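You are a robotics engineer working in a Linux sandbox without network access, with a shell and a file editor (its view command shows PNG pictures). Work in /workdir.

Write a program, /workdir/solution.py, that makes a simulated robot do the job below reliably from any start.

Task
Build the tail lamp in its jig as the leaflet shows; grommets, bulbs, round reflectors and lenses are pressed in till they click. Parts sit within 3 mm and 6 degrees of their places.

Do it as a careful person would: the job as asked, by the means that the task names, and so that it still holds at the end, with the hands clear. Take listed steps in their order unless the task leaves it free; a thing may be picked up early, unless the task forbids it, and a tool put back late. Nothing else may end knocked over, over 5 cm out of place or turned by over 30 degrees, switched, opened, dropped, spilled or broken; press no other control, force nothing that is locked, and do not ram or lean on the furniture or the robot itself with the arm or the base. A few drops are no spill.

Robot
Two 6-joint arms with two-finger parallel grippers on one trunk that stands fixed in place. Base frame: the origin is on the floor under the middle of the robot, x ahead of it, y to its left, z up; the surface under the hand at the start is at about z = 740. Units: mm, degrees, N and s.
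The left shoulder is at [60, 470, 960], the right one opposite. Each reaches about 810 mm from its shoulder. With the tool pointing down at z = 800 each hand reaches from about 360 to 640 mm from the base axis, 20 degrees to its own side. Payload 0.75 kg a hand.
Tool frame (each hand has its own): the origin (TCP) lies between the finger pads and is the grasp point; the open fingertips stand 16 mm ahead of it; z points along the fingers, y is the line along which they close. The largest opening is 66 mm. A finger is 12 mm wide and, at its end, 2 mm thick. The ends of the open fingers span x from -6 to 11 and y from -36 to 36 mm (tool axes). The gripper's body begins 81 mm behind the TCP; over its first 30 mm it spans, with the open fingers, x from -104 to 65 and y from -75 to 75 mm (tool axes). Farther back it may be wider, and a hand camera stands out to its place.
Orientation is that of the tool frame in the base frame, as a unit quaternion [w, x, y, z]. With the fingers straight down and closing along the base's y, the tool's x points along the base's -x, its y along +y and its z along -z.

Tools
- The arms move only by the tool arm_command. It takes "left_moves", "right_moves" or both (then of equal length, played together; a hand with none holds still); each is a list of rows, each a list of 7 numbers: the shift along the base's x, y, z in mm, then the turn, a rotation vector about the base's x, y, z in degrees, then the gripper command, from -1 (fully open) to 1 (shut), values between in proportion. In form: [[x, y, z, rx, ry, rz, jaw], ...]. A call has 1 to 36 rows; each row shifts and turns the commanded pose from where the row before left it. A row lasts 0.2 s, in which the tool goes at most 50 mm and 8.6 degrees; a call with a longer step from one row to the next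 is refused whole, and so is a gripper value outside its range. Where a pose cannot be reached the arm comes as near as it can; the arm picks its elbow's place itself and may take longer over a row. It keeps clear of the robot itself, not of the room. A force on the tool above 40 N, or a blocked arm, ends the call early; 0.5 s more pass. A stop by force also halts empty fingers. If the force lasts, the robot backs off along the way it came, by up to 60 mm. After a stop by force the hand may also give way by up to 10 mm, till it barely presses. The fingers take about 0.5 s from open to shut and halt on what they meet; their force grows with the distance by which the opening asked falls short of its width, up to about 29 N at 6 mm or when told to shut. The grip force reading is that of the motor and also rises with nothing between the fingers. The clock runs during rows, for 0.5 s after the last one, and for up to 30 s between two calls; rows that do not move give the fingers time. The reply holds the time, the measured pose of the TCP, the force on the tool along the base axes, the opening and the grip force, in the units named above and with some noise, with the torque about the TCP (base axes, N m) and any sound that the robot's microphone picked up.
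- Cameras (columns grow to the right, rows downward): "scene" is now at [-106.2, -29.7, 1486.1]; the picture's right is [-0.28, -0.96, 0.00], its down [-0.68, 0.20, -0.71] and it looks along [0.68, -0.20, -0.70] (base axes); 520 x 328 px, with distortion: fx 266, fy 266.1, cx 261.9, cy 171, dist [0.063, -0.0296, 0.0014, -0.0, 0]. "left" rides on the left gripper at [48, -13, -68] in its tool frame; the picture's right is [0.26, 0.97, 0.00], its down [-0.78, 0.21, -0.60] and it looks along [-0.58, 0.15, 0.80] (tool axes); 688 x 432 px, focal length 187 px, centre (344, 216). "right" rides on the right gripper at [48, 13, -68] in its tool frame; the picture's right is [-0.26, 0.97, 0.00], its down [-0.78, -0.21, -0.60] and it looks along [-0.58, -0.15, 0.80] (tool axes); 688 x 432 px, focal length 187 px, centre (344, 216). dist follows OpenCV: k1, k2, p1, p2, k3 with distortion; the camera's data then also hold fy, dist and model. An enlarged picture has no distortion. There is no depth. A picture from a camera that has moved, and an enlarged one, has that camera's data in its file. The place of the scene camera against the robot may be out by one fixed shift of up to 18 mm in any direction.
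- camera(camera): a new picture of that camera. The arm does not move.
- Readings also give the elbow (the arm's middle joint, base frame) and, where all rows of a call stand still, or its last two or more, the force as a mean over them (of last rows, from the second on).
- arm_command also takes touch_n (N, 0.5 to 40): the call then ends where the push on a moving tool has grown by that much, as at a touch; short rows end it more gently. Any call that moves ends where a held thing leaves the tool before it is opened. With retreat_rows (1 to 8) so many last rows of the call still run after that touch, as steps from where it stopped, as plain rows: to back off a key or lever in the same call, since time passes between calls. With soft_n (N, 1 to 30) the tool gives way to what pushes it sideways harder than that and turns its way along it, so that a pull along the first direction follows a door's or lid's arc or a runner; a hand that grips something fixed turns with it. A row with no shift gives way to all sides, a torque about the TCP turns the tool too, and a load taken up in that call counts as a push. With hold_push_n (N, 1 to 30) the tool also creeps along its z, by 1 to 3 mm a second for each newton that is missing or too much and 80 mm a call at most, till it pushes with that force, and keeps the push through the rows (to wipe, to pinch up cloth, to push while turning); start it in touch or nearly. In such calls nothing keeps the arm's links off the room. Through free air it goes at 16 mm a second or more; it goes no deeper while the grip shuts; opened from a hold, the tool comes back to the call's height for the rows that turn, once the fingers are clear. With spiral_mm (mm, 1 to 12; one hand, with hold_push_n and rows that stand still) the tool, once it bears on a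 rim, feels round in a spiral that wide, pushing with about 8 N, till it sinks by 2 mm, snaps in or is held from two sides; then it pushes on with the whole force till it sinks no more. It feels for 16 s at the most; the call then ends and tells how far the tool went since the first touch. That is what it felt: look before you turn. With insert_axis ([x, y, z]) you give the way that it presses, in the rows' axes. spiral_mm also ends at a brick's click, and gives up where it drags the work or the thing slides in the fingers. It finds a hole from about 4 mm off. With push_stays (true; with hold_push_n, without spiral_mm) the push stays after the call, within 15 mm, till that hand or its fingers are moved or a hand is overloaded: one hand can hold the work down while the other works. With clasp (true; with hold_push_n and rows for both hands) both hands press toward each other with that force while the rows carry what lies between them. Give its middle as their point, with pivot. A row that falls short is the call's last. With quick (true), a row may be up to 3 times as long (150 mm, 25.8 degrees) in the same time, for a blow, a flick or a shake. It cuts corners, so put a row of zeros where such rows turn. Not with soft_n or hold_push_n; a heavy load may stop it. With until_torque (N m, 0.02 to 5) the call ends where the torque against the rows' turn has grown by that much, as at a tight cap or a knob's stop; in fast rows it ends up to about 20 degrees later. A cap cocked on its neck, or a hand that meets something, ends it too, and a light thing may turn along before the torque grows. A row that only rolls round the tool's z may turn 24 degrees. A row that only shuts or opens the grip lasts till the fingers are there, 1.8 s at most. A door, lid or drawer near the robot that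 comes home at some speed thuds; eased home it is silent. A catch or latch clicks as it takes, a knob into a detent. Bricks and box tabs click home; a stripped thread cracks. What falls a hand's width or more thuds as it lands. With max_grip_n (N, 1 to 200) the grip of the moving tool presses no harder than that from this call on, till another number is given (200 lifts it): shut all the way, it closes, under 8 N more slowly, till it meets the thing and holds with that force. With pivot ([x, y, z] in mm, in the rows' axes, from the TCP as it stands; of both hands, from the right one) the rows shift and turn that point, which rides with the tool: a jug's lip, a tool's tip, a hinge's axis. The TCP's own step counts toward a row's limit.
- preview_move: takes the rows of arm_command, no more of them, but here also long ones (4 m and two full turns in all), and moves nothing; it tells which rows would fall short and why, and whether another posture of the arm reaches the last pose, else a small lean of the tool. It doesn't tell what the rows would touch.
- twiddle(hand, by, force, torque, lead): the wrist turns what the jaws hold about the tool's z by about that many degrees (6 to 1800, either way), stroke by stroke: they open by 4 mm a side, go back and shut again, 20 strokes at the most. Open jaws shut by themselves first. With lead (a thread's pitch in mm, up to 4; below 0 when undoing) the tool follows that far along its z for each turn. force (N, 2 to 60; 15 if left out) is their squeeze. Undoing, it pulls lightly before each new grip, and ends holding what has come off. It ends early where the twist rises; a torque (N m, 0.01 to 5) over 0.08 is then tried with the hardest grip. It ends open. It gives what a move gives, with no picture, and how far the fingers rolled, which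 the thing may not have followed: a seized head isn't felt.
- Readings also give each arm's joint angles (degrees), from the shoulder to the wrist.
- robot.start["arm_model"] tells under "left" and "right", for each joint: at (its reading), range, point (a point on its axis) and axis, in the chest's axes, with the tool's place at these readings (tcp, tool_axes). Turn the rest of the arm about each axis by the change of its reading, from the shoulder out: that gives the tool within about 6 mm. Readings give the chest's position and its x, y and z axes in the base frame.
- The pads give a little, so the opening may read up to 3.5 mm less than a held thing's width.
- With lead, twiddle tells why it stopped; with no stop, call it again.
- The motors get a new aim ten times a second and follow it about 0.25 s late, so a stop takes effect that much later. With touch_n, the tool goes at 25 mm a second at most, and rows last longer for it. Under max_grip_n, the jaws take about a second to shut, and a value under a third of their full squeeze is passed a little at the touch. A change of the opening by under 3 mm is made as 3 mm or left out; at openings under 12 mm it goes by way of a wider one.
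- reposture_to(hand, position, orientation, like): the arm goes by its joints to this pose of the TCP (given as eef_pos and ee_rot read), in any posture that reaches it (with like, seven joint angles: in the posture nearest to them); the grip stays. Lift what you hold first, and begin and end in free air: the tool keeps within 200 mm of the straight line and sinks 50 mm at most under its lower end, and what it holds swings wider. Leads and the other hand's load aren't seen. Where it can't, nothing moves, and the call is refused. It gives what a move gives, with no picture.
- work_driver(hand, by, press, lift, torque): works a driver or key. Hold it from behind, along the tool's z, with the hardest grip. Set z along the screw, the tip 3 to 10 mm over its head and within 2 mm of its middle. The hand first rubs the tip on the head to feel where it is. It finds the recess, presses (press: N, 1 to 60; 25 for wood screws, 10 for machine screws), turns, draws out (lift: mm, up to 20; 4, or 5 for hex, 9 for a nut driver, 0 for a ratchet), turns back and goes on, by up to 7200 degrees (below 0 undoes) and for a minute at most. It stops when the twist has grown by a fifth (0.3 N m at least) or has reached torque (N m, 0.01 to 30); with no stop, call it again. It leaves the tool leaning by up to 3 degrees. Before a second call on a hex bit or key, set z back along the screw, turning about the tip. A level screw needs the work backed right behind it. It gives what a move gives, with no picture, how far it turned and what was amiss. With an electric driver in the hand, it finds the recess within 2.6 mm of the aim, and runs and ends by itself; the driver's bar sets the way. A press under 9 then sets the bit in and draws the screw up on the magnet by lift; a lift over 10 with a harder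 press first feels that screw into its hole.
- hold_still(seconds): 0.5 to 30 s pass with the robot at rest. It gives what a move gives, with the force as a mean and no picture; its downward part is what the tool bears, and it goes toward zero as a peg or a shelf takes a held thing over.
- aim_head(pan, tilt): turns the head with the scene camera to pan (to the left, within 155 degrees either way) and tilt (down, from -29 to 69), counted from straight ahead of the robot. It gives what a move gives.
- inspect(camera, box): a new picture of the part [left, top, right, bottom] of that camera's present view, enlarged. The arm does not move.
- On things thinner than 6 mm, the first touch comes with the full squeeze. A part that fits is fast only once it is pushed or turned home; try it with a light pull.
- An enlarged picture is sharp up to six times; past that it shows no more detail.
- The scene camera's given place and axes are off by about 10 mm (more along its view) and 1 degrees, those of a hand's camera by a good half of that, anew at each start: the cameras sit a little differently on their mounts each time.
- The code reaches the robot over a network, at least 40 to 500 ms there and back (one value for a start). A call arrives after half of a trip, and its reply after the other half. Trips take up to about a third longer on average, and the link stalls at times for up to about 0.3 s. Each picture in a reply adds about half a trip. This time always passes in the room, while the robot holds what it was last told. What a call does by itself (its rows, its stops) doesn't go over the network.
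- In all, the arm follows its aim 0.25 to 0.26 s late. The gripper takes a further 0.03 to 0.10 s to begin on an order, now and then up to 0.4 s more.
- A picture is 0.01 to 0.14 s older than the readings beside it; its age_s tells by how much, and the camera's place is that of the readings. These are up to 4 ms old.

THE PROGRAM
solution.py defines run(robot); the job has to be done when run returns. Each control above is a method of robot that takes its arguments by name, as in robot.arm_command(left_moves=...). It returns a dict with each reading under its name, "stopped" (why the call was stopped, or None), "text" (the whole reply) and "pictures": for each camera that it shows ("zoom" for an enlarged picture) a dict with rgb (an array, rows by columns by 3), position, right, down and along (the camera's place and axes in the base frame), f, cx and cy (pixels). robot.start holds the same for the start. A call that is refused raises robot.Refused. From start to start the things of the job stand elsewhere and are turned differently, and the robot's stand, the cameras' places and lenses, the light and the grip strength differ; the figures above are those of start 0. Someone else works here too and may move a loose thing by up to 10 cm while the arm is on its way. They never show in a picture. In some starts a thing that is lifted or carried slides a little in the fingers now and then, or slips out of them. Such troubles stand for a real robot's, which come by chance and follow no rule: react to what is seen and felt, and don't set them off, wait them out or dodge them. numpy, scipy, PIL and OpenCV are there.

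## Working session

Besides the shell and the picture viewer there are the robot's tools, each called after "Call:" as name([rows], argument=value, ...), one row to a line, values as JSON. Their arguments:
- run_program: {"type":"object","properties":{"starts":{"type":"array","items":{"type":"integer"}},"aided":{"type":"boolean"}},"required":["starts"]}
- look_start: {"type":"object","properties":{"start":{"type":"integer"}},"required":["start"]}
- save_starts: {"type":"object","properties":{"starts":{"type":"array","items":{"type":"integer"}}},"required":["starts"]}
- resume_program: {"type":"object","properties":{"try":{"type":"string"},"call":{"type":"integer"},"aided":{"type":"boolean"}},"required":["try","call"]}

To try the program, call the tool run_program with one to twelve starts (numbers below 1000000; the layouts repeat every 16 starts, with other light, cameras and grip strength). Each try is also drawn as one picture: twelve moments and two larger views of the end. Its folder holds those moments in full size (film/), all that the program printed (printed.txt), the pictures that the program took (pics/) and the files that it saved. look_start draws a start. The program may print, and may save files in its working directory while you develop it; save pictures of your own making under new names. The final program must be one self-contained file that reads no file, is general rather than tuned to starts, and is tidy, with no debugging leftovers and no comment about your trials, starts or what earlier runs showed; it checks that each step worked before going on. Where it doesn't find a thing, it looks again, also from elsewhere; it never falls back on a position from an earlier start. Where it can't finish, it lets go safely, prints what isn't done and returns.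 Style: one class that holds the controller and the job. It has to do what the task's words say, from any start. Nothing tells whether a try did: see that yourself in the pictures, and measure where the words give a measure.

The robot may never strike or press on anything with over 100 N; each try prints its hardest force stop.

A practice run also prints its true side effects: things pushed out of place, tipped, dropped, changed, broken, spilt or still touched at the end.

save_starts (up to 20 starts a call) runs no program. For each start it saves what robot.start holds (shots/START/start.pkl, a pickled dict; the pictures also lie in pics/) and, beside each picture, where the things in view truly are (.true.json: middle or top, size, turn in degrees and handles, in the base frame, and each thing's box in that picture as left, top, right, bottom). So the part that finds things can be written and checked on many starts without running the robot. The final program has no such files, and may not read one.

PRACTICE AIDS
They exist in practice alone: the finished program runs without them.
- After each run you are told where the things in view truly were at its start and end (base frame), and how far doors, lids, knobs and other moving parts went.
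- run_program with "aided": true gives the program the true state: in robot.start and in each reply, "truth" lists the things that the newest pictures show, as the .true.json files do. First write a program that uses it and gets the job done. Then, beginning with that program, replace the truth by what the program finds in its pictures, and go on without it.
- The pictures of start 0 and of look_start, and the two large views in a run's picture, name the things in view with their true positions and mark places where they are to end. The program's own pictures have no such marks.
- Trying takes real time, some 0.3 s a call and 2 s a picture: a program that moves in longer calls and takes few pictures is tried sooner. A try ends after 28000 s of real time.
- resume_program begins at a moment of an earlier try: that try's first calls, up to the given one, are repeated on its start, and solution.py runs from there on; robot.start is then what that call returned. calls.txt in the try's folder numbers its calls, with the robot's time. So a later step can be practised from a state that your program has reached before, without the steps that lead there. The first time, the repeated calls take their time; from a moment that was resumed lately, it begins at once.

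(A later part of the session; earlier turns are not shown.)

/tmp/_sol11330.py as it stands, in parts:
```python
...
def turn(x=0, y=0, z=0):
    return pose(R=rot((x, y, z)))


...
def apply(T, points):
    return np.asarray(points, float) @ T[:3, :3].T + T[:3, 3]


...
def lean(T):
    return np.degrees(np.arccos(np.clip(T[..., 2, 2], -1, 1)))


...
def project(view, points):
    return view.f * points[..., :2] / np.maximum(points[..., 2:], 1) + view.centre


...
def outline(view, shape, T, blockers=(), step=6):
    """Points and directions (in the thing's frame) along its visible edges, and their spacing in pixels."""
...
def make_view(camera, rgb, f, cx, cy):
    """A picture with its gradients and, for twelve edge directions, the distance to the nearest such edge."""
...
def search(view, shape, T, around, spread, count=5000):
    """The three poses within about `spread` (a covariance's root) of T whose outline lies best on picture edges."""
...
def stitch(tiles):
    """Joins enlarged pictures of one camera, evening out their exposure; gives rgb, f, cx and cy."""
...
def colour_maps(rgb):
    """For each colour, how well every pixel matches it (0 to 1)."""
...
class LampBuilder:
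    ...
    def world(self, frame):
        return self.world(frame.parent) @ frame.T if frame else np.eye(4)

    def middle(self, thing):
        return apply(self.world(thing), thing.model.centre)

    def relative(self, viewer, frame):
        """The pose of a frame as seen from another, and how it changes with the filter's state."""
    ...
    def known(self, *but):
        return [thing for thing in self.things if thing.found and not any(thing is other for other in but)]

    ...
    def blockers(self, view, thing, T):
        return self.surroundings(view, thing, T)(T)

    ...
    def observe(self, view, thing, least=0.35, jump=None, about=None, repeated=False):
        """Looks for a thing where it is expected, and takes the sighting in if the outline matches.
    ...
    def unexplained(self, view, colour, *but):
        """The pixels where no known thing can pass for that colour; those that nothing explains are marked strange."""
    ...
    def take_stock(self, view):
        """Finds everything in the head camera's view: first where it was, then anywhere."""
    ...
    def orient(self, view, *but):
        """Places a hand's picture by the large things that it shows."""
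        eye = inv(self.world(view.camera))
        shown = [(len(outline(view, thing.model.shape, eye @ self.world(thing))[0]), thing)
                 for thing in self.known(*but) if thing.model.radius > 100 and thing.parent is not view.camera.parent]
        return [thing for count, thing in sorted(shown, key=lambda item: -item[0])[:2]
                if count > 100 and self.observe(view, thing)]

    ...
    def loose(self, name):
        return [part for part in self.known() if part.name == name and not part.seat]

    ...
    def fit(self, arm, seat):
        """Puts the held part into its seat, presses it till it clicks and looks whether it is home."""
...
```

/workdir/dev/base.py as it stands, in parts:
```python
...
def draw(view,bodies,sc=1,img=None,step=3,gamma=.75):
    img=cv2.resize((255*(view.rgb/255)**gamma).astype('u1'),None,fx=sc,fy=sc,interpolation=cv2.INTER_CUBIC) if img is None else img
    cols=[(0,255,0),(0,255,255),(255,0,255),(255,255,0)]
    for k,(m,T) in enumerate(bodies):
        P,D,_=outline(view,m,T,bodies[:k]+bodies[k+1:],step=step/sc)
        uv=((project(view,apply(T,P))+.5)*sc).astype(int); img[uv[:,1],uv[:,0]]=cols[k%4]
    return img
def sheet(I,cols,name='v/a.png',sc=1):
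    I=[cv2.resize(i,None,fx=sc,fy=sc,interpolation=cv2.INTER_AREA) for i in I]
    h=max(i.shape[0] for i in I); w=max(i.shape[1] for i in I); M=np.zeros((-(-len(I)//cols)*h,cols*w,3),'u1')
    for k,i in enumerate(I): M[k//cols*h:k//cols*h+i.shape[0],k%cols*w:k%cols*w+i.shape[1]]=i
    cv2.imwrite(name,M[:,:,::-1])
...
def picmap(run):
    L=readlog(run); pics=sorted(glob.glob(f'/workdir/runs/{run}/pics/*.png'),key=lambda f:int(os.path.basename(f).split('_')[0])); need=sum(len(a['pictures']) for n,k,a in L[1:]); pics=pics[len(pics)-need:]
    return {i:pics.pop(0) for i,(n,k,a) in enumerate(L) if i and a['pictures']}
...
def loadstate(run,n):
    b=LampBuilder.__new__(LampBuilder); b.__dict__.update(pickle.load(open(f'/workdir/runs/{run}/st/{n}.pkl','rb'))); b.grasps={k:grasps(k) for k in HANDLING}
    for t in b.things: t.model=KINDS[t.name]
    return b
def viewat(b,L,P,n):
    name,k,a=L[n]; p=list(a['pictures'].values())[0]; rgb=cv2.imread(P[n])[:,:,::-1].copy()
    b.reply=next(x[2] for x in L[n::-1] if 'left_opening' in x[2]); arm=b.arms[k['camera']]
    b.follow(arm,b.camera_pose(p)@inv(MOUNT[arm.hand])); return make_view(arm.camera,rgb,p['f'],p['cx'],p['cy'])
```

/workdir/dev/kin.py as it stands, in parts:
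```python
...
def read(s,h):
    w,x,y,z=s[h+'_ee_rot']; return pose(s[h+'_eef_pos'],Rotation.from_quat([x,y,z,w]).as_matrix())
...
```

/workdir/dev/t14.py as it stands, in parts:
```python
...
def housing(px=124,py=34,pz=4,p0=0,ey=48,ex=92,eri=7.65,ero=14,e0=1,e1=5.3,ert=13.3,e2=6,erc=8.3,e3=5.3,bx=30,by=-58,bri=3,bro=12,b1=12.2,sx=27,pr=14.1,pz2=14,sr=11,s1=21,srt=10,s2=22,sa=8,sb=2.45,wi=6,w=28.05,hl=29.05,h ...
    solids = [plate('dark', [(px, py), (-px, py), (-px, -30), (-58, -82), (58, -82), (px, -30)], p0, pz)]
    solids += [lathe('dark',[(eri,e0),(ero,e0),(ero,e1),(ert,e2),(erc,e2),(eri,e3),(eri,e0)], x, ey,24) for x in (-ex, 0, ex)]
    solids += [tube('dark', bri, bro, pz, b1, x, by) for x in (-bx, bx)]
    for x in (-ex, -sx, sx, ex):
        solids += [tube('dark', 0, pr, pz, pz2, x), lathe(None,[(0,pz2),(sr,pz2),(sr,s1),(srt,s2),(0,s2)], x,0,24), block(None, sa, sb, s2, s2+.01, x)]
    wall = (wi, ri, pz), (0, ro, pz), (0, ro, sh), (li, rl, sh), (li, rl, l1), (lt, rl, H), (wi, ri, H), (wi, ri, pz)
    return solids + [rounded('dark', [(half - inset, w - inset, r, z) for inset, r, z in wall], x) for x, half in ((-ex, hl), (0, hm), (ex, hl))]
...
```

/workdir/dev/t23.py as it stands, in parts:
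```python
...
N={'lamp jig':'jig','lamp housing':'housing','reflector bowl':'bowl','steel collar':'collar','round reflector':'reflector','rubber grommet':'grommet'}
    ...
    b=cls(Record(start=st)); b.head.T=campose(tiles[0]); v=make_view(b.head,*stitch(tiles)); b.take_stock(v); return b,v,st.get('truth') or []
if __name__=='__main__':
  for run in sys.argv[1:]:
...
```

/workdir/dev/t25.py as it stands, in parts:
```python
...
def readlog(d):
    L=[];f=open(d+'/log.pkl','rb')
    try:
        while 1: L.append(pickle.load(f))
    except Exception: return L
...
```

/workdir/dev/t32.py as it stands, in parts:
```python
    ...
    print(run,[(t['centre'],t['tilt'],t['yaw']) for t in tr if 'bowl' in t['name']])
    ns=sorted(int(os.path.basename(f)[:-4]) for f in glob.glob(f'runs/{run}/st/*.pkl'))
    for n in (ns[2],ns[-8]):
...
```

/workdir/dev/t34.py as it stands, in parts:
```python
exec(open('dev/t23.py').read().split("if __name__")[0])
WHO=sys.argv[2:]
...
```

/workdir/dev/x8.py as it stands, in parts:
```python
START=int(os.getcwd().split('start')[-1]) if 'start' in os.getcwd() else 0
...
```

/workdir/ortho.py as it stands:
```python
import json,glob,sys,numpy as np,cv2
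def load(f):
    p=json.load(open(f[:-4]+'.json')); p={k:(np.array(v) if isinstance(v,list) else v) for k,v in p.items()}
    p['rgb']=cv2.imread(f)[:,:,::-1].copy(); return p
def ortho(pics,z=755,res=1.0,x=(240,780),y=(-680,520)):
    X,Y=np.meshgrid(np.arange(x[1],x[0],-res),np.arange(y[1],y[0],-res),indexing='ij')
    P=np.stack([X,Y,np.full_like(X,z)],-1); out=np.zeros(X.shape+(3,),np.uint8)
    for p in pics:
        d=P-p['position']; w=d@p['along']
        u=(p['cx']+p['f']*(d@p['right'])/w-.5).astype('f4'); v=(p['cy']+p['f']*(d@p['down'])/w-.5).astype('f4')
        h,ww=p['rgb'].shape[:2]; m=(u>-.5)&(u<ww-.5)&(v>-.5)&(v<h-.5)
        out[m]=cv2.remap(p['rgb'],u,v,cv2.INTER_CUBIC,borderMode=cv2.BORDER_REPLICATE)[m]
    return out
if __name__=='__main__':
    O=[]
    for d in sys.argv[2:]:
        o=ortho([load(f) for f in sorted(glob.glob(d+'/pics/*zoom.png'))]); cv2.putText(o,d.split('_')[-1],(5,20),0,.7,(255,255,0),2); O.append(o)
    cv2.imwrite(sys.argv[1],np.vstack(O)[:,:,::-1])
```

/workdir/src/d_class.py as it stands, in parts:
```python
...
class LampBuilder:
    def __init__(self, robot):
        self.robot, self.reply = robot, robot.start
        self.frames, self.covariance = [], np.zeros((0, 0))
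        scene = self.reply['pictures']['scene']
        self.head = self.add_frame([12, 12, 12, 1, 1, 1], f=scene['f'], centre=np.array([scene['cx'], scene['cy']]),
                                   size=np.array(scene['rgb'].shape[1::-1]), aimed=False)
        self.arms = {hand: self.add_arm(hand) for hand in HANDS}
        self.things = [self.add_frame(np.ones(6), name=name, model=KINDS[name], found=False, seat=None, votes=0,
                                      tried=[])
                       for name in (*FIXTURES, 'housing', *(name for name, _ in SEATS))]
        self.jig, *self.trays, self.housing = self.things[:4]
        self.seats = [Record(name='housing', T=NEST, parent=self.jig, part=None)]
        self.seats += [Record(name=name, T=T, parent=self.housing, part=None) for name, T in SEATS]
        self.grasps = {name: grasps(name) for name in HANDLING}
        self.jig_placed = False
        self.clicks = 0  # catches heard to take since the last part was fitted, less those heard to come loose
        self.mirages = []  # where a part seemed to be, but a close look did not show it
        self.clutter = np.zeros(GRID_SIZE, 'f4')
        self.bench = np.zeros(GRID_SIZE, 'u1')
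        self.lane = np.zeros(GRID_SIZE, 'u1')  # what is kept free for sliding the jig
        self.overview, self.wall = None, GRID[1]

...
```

```bash
cd /workdir && cat > dev/t37.py <<'E'
# where did the dropped parts end, and did the survey after it find them
exec(open('dev/t23.py').read().split("if __name__")[0])
import re
def drops(run):
    L=readlog(run); ns=sorted(int(os.path.basename(f)[:-4]) for f in glob.glob(f'runs/{run}/st/*.pkl'))
    for m in re.finditer(r'DROP ([a-z ]+) (\d+) (\d+) (\d+)',open(f'runs/{run}/dbg.txt').read()):
        name,n=m[1],int(m[2]); s0=max(k for k in ns if k<n); s=min(k for k in ns if k>n); T={}
        for i in range(s-7,s+1):
            for t in L[i][2].get('truth') or []:
                if N.get(t['name'],t['name'])==name: T[tuple(t['centre'])]=t
        b0=loadstate(run,s0); old=[b0.middle(x) for x in b0.known() if x.name==name]
        new=[t for t in T.values() if min(norm(o-t['centre']) for o in old)>18]
        yield name,n,s,(new or [None])[0],m[3]+'/'+m[4]
if __name__=='__main__':
  I=[]
  for run in sys.argv[1:]:
    for name,n,s,t,k in drops(run):
        b=loadstate(run,s)
        if name=='housing': continue
        if not t: print(run[-2:],name,s,k,'no truth; missing',[x.name for x in b.things if not x.found]); continue
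        x=min(b.loose(name) or [b.jig],key=lambda x:norm(b.middle(x)-t['centre'])); d=norm(b.middle(x)-t['centre']); loc=apply(inv(b.world(b.housing)),t['centre']).round()
        on=abs(loc[0])<140 and -95<loc[1]<72
        if d>15 or abs(lean(b.world(x))-t['tilt'])>20 or on:
            print(run[-2:],name,s,k,t['centre'],'t',t['tilt'],'LAMP %s'%loc if on else '','d%.0f lean %.0f'%(d,lean(b.world(x))))
            u,v=project(b.overview,apply(inv(b.world(b.head)),t['centre'])).astype(int); im=cv2.copyMakeBorder(cv2.imread(f'runs/{run}/o/{s:04d}_survey.jpg'),300,300,300,300,0)[v+250:v+350,u+250:u+350,::-1]
            if im.size and 'lens' not in name: im=cv2.resize((255*(im/255)**.7).astype('u1'),None,fx=2.4,fy=2.4,interpolation=cv2.INTER_CUBIC); cv2.putText(im,run[-2:]+name,(3,14),0,.5,(255,0,0),2); I.append(im)
  sheet(I,6)
E
python3 dev/t37.py 029_start{66,70,71,72,73,75,78}
```

```text
66 grommet 147 13/16 no truth; missing []
66 bowl 264 12/16 [369.0, -112.0, 779.0] t 0 LAMP [ -6. -54.  17.] d112 lean 81
66 reflector 385 16/18 no truth; missing []
66 red lens 453 7/21 [502.0, 183.0, 767.0] t 180  d5 lean 0
66 amber lens 908 11/18 no truth; missing []
70 grommet 188 11/13 no truth; missing ['grommet']
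70 bowl 503 22/22 [345.0, 65.0, 789.0] t 0 LAMP [-89.   4.  26.] d84 lean 110
70 amber bulb 701 17/20 [404.0, 17.0, 771.0] t 0 LAMP [-46.  67.   9.] d4 lean 2
70 reflector 756 12/19 no truth; missing ['reflector']
70 red lens 812 13/30 [451.0, 78.0, 764.0] t 174  d7 lean 0
71 grommet 152 8/12 no truth; missing []
71 collar 240 12/14 [302.0, -52.0, 784.0] t 20 LAMP [97. 51. 22.] d26 lean 2
71 red lens 673 13/19 [437.0, 91.0, 784.0] t 22  d14 lean 0
71 amber lens 771 8/18 [183.0, -26.0, 64.0] t 0  d779 lean 0
72 grommet 146 5/18 no truth; missing []
72 amber bulb 329 18/22 [332.0, -98.0, 787.0] t 6 LAMP [-33. -36.  25.] d2 lean 2
72 reflector 381 11/22 no truth; missing []
72 red lens 442 14/20 [422.0, 35.0, 766.0] t 166  d10 lean 2
72 amber lens 876 6/20 no truth; missing ['reflector']
73 grommet 156 8/16 no truth; missing []
73 bowl 275 14/14 [365.0, -15.0, 789.0] t 0 LAMP [-26.   1.  27.] d97 lean 61
73 reflector 432 5/15 no truth; missing []
73 red lens 499 18/20 [392.0, -17.0, 804.0] t 0 LAMP [ 1.  2. 41.] d49 lean 0
75 grommet 174 4/10 no truth; missing []
75 collar 239 12/16 [540.0, -106.0, 748.0] t 70  d232 lean 0
75 white bulb 345 14/14 [483.0, 1.0, 795.0] t 0 LAMP [-28.   4.  33.] d117 lean 94
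75 reflector 420 13/15 no truth; missing ['collar']
75 red lens 587 21/22 [456.0, 3.0, 804.0] t 0 LAMP [-1.  2. 42.] d49 lean 0
75 amber lens 753 18/18 [363.0, 8.0, 804.0] t 0 LAMP [92.  3. 42.] d22 lean 1
78 grommet 142 13/13 no truth; missing ['grommet']
78 collar 235 10/15 [394.0, -118.0, 778.0] t 0 LAMP [-49. -58.  16.] d271 lean 0
78 bowl 515 15/16 [-218.0, -134.0, 20.0] t 86  d928 lean 100
78 reflector 838 13/19 no truth; missing ['collar', 'bowl']
78 red lens 938 18/33 [498.0, 60.0, 788.0] t 23  d17 lean 90
78 amber lens 1027 9/18 [471.0, 105.0, 767.0] t 0  d73 lean 0
```

View /workdir/v/a.png

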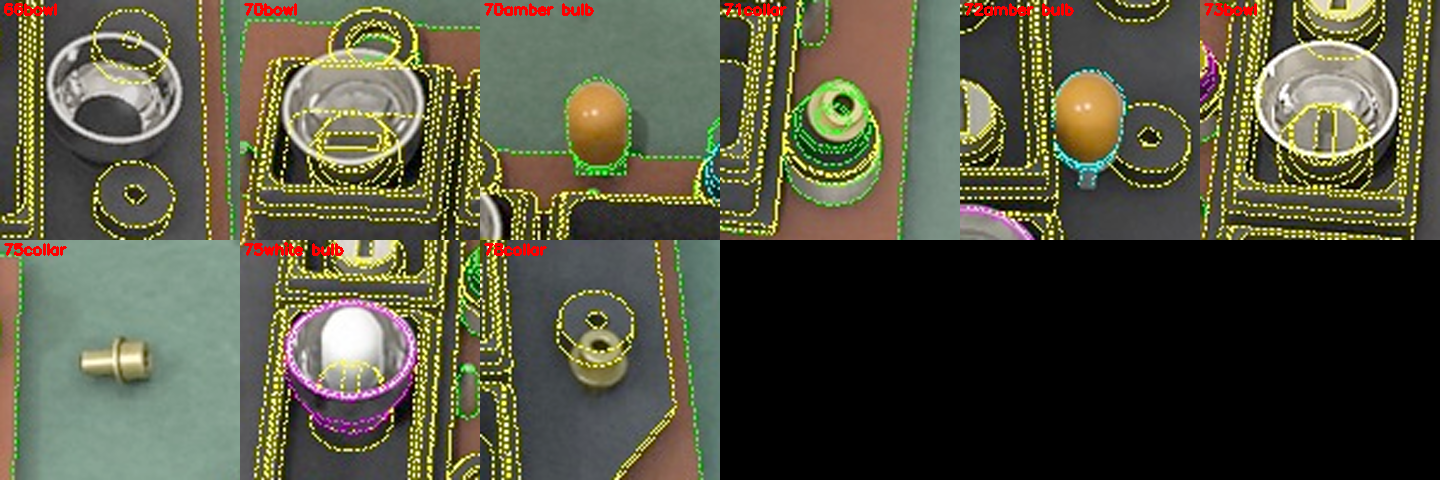

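```bash
cd /workdir && cat > dev/t38.py <<'E'
# replay a survey: t38.py START:STATE:name ...
exec(open('dev/t37.py').read().split("\nif __name__")[0])
class D(LampBuilder):
    def recognise(s,view,thing,pixel):
        f=super().recognise(view,thing,pixel); c=apply(f.world,thing.model.centre)
        if thing.name==s.who and (f.merit>.3 and min([norm(c-o) for o in s.others]+[99])>15 or norm(pixel-s.uv)<20): s.out.append('%s%s l%d s%.2f m%.2f c%.2f sp%.2f'%('*'*int(norm(pixel-s.uv)<20),c.round().astype(int).tolist(),lean(f.world),f.score,f.merit,f.colour,f.spill))
        return f
def resurvey(run,s,name,at):
    L=readlog(run); P=picmap(run); b=loadstate(run,s); b.__class__=D; b.who=name; b.out=[]
    ns=sorted(int(os.path.basename(f)[:-4]) for f in glob.glob(f'runs/{run}/st/*.pkl')); b0=loadstate(run,max(k for k in ns if k<s))
    v=make_view(b.head,*stitch([dict(L[i][2]['pictures']['zoom'],rgb=cv2.imread(P[i])[:,:,::-1]) for i in range(s-7,s+1)]))
    part=next(x for x,y in zip(b.things,b0.things) if len(x.tried)>len(y.tried)); part.found=False
    for x in b.things:
        if hasattr(x,'fit'): x.fit.propped=getattr(x.fit,'propped',False)
    b.others=[b.middle(x) for x in b.loose(name)]; b.uv=project(v,apply(inv(b.world(b.head)),at if at else (0,0,0)))
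    b.take_stock(v); return b,v,part
if __name__=='__main__':
  I=[]
  for a in sys.argv[2:]:
    st,s=a.split(':'); run='029_start'+st; name,n,s,t,k=next(d for d in drops(run) if d[2]==int(s)); t0=time.time()
    b,v,part=resurvey(run,s,name,t and t['centre'])
    print(a,name,t and (t['centre'],t['tilt']),'=>',(b.middle(part).round().tolist(),round(lean(b.world(part))),round(part.fit.merit,2)) if part.found else None,'%.0fs'%(time.time()-t0),*(['|',*sorted(set(b.out))] if os.environ.get('V') else []),flush=True)
    if t or part.found:
        eye=inv(b.world(b.head)); T=eye@b.world(part); im=(255*(v.rgb/255)**.7).astype('u1')
        if part.found: Pn=outline(v,part.model.shape,T,b.blockers(v,part,T),2)[0]; uv=(project(v,apply(T,Pn))+.5).astype(int); im[uv[:,1],uv[:,0]]=0,255,0
        u,w=project(v,apply(eye,t['centre'] if t else b.middle(part))).astype(int); r=100 if 'lens' in name else 50
        im=cv2.copyMakeBorder(im,r,r,r,r,0)[w:w+2*r,u:u+2*r]
        if im.size: im=cv2.resize(im,(200,200),interpolation=cv2.INTER_CUBIC); cv2.putText(im,a,(3,14),0,.5,(255,0,0),2); I.append(im)
  sheet(I,7,sys.argv[1])
E
(V=1 python3 dev/t38.py v/a1.png 66:264 70:503 73:275 75:239 & V=1 python3 dev/t38.py v/a2.png 75:345 78:235 73:499 75:753; wait) | cut -c1-520
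```

```text
66:264 bowl ([369.0, -112.0, 779.0], 0) => ([259.0, -127.0, 770.0], 81, np.float64(0.44)) 25s | [258, -127, 770] l80 s0.57 m0.44 c0.53 sp0.06
75:345 white bulb ([483.0, 1.0, 795.0], 0) => ([560.0, 81.0, 757.0], 94, np.float64(0.32)) 35s | [556, 81, 761] l94 s0.41 m0.32 c0.56 sp0.09
78:235 collar ([394.0, -118.0, 778.0], 0) => None 6s |
73:499 red lens ([392.0, -17.0, 804.0], 0) => None 5s |
70:503 bowl ([345.0, 65.0, 789.0], 0) => ([265.0, 39.0, 793.0], 110, np.float64(0.34)) 26s | [266, 39, 791] l109 s0.51 m0.34 c0.54 sp0.00
75:753 amber lens ([363.0, 8.0, 804.0], 0) => ([373.0, 11.0, 785.0], 1, np.float64(0.54)) 9s | [373, 11, 785] l0 s0.84 m0.54 c0.92 sp0.00
73:275 bowl ([365.0, -15.0, 789.0], 0) => ([437.0, -81.0, 783.0], 61, np.float64(0.54)) 17s | [264, -92, 772] l92 s0.61 m0.44 c0.60 sp0.07 [267, -92, 772] l92 s0.63 m0.50 c0.62 sp0.03 [435, -80, 785] l61 s0.55 m0.54 c0.48 sp0.00
75:239 collar ([540.0, -106.0, 748.0], 70) => None 7s | *[541, -103, 748] l66 s0.38 m0.29 c0.33 sp0.00
```

```bash
cd /workdir/runs; ls 029_start73/o | awk '$0>="0276" && $0<="0284"' | tr '\n' ' '; ls 029_start71/o | awk '$0>="0241" && $0<="0247"' | tr '\n' ' '; cd ..; cat > dev/t39.py <<'E'
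exec(open('dev/base.py').read())
I=[]
run='029_start73'; L=readlog(run); P=picmap(run); b=loadstate(run,275); part=min(b.loose('bowl'),key=lambda x:norm(b.middle(x)-[437,-81,783]))
for n in (277,279,281):
    view=viewat(b,L,P,n); b.orient(view,part); view.colours=colour_maps(view.rgb); T=b.relative(view.camera,part)[0]; b.unexplained(view,'chrome',part)
    f=b.recognise(view,part,project(view,apply(T,part.model.centre))); print(f.score,f.merit,f.colour,f.spill,f.length)
    I.append(draw(view,[(part.model.shape,f.T),(b.jig.model.shape,b.relative(view.camera,b.jig)[0]),(b.housing.model.shape[:1],b.relative(view.camera,b.housing)[0])]))
P=picmap('029_start71'); I+=[cv2.imread(P[n])[:,:,::-1] for n in (242,244)]
P=picmap('029_start70'); I+=[cv2.imread(P[n])[:,:,::-1] for n in (198,)]
sheet(I,3,sc=.75)
E
python3 dev/t39.py
```

```text
0277_Rbowl.jpg 0277_housing.jpg 0277_jig.jpg 0279_Rbowl.jpg 0279_housing.jpg 0279_jig.jpg 0281_Rbowl.jpg 0281_housing.jpg 0281_jig.jpg 0283_bowl.jpg 0283_bowlW.jpg 0242_Rcollar.jpg 0242_housing.jpg 0242_jig.jpg 0244_Rcollar.jpg 0244_housing.jpg 0244_jig.jpg 0246_Rcollar.jpg 0246_collar.jpg 0246_collarW.jpg 0246_housing.jpg 0246_jig.jpg 0.2763875035162165 0.024015510870995113 0.0025847678960755813 0.005050505050505051 942
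0.3489776205658158 0.14448916167503476 0.1341796875 0.006652474720596061 517.0238413382801
0.5617222995071217 0.6415793749512402 0.7131667364211309 0.003387278885961611 1116
```

View /workdir/v/a.png

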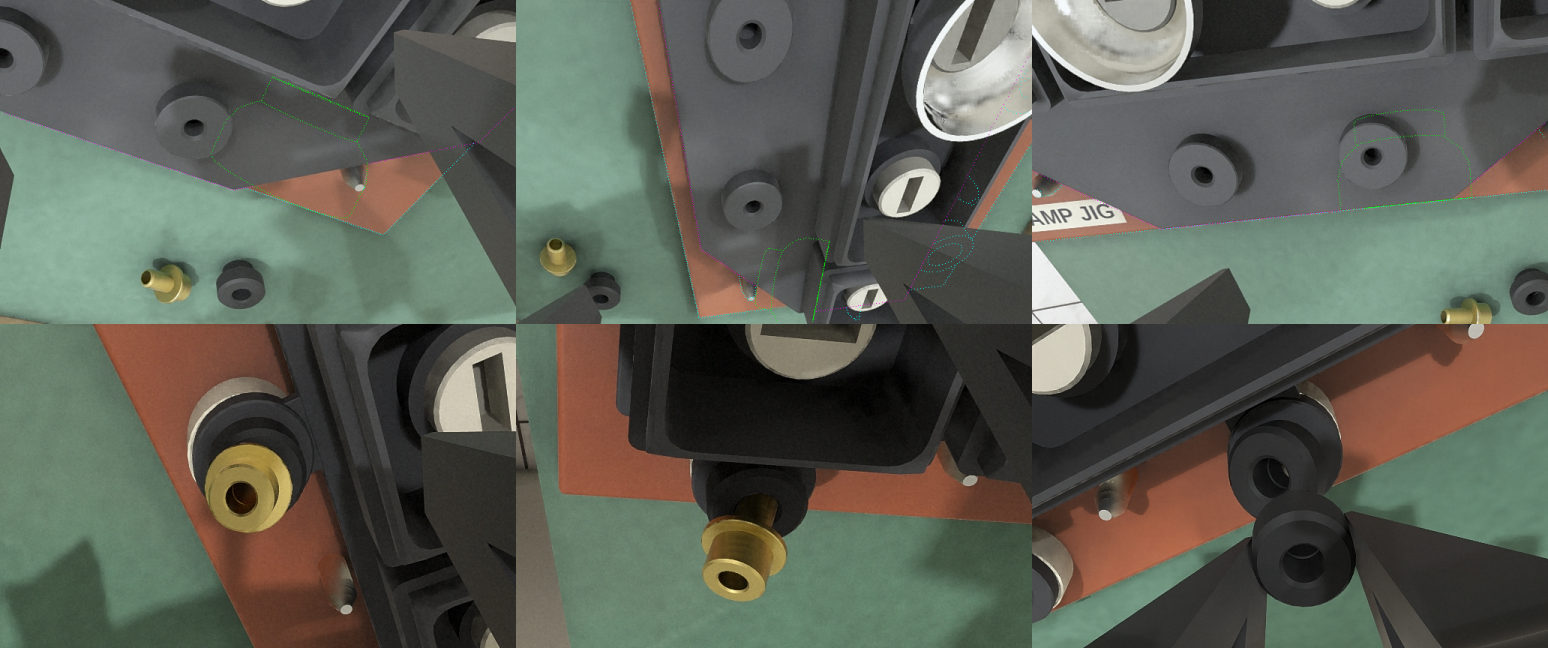

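```bash
cd /workdir
grep -h -A1 'DROP amber lens' runs/029_start71/dbg.txt; grep -h -B2 'DROP bowl' runs/029_start78/dbg.txt | cut -c1-100; grep -h -B1 'DROP refl' runs/029_start70/dbg.txt| cut -c1-100; grep -h '^!!' runs/029_start{70,71,78}/dbg.txt | cut -c1-60 | tr '\n' ';'; cat > dev/t40.py <<'E'
exec(open('dev/base.py').read())
def rectify(view,T,xs,ys,z):
    X,Y=np.meshgrid(xs,ys); uv=project(view,apply(T,np.dstack([X,Y,0*X+z]))).astype('f4'); return cv2.remap(view.rgb,uv,None,cv2.INTER_LINEAR)
run='029_start68'; L=readlog(run); P=picmap(run); I=[]
ns=sorted(int(os.path.basename(f)[:-4]) for f in glob.glob(f'runs/{run}/st/*.pkl'))
for s,name in ((ns[-4],'red lens'),(ns[-3],'amber lens')):
    b=loadstate(run,s); n=[k for k in P if k>s][1]; view=viewat(b,L,P,n); part=min(b.loose(name),key=lambda x:norm(b.relative(view.camera,x)[0][:3,3])); b.observe(view,part,.3,[4,4,1,1,1,4])
    I.append(rectify(view,b.relative(view.camera,part)[0],np.arange(-60,60,.2),np.arange(-30,30,.2),36.5))
run='029_start73'; L=readlog(run); P=picmap(run); b=loadstate(run,275); v=make_view(b.head,*stitch([dict(L[i][2]['pictures']['zoom'],rgb=cv2.imread(P[i])[:,:,::-1]) for i in range(268,276)]))
I.append(rectify(v,b.relative(b.head,b.jig)[0],np.arange(-150,150,.5),np.arange(-100,80,.5),10))
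run='029_start65'; L=readlog(run); P=picmap(run); b=loadstate(run,750); view=viewat(b,L,P,763); b.orient(view)
I.append(rectify(view,b.relative(view.camera,b.jig)[0],np.arange(-150,-30,.2),np.arange(-100,-40,.2),10))
sheet(I,2)
E
python3 dev/t40.py
```

```text
DROP amber lens 759 8 18 [343.  98. 856.]
SETBACK 759 test drop
  set 498 2 [ 0.  -1.2 -0.1]
  grip 499 40.6 32.7
DROP bowl 503 15 16 [349. -61. 820.]
!! 743 None thud
DROP reflector 744 12 19 [309.  76. 842.]
!! 113 stopped in row 3 (left hand): the held thing left the;!! 114 stopped in row 1 (left hand): the held thing left the;!! 275 None thud;!! 367 None pop;!! 370 None pop;!! 743 None thud;!! 81 stopped in row 9 (left hand): the held thing left the ;!! 293 None pop;!! 311 stopped in row 7 (right hand): the force on the tool ;!! 388 stopped in row 7 (right hand): the force on the tool ;!! 471 stopped in row 7 (right hand): the force on the tool ;!! 758 None thud, thud;!! 391 None pop;!! 437 None pop;!! 451 stopped in row 7 (right hand): the held thing left th;!! 504 None thud;!! 1277 stopped in row 4 (right hand): the force on the tool;
```

View /workdir/v/a.png

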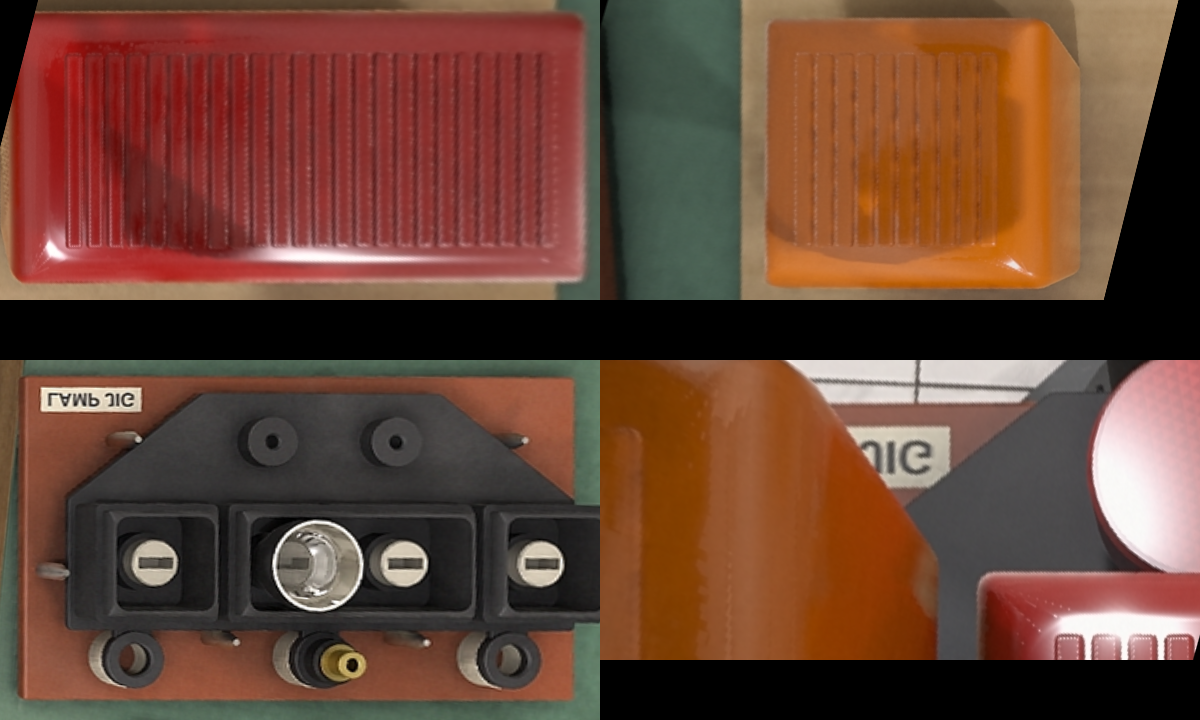

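```bash
cd /workdir && cat > dev/t41.py <<'E'
exec(open('dev/base.py').read())
import re
def ribs(view,T,d=1):
    top=np.moveaxis(np.mgrid[-18:18:0.51,-14:14:15j,36:37][...,0],0,2)
    p=cv2.remap(view.rgb,project(view,apply(T,top)).astype('f4'),None,cv2.INTER_LINEAR).mean((1,2)); p=np.diff(p); p-=p.mean()
    return (p[8:]@p[:-8])/(p@p+1e-9)
for run in sys.argv[1:]:
    L=readlog(run); P=picmap(run); txt=open(f'runs/{run}/dbg.txt').read(); out=[]
    for m in list(re.finditer(r'STATE (\d+) .*\nEXAM (\w+ lens) \[([^\]]*)\]',txt))[:3]:
        s=int(m[1]); b=loadstate(run,s); n=[k for k in P if k>s][0]; view=viewat(b,L,P,n); part=min(b.loose(m[2]),key=lambda x:norm(b.middle(x)-np.array(m[3].split(),float))); b.observe(view,part,.3,[4,4,1,1,1,4]); T=b.relative(view.camera,part)[0]
        out.append('%s %.2f/%.2f'%(m[2][0],ribs(view,T),ribs(view,T@turn(z=90))))
    b=loadstate(run,int(re.search(r'STATE (\d+)',txt)[1])); v=make_view(b.head,*stitch([dict(L[i][2]['pictures']['zoom'],rgb=cv2.imread(P[i])[:,:,::-1]) for i in sorted(P)[:8]]))
    out.append('| head')
    for x in b.known():
        if 'lens' in x.name[3:]: T=b.relative(b.head,x)[0]; out.append('%.2f/%.2f'%(ribs(v,T),ribs(v,T@turn(z=90))))
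    print(run[-2:],*out)
E
(python3 dev/t41.py 029_start{65,66,68,70,72} 028_start{48,51} & python3 dev/t41.py 028_start{53,56,58,59,63} 027_start{34,40}; wait)
```

```text
65 r 0.81/0.12 a 0.10/0.28 a 0.89/-0.09 | head 0.86/0.01 0.88/0.02 -0.04/0.38
66 r 0.77/0.01 r 0.05/0.14 r 0.23/-0.09 | head 0.85/0.03 0.84/0.04 0.84/-0.03
68 r 0.84/0.50 a 0.89/-0.12 a 0.87/-0.04 | head 0.84/0.01 0.85/-0.26 0.86/-0.04
70 r 0.89/-0.20 r 0.07/0.23 r 0.23/0.02 | head 0.86/-0.05 0.87/0.07 0.88/0.02
72 r 0.75/0.39 r 0.30/0.03 r 0.09/0.08 | head 0.70/0.02 0.84/0.12 0.85/-0.06
48 r 0.84/-0.23 r 0.80/0.24 a 0.71/-0.05 | head 0.86/-0.00 0.80/0.02 0.84/-0.03
51 r 0.83/0.25 a 0.89/-0.35 a 0.84/0.06 | head 0.87/0.13 0.87/-0.10 0.86/-0.02
53 r 0.83/0.39 a 0.89/0.40 a 0.88/-0.14 | head 0.87/-0.00 0.85/0.07 0.86/0.06
56 r 0.69/0.19 a 0.84/0.00 a 0.89/-0.30 | head 0.80/0.01 0.82/0.06 0.82/-0.11
58 r 0.83/0.14 a 0.76/0.13 a 0.81/-0.09 | head 0.87/0.10 0.88/-0.07 0.87/0.03
59 r 0.83/0.35 a 0.87/-0.21 a 0.86/0.01 | head 0.87/-0.08 0.86/0.07 0.83/-0.14
63 r 0.81/-0.24 a 0.88/-0.05 a 0.88/-0.28 | head 0.87/0.05 0.85/-0.07 0.78/-0.07
34 r 0.87/-0.10 r 0.70/0.01 a 0.86/0.05 | head 0.85/-0.01 0.81/-0.09 0.83/-0.04
40 r 0.77/0.04 a 0.86/-0.19 a 0.87/0.53 | head 0.61/0.01 0.86/0.00 0.82/-0.08
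```

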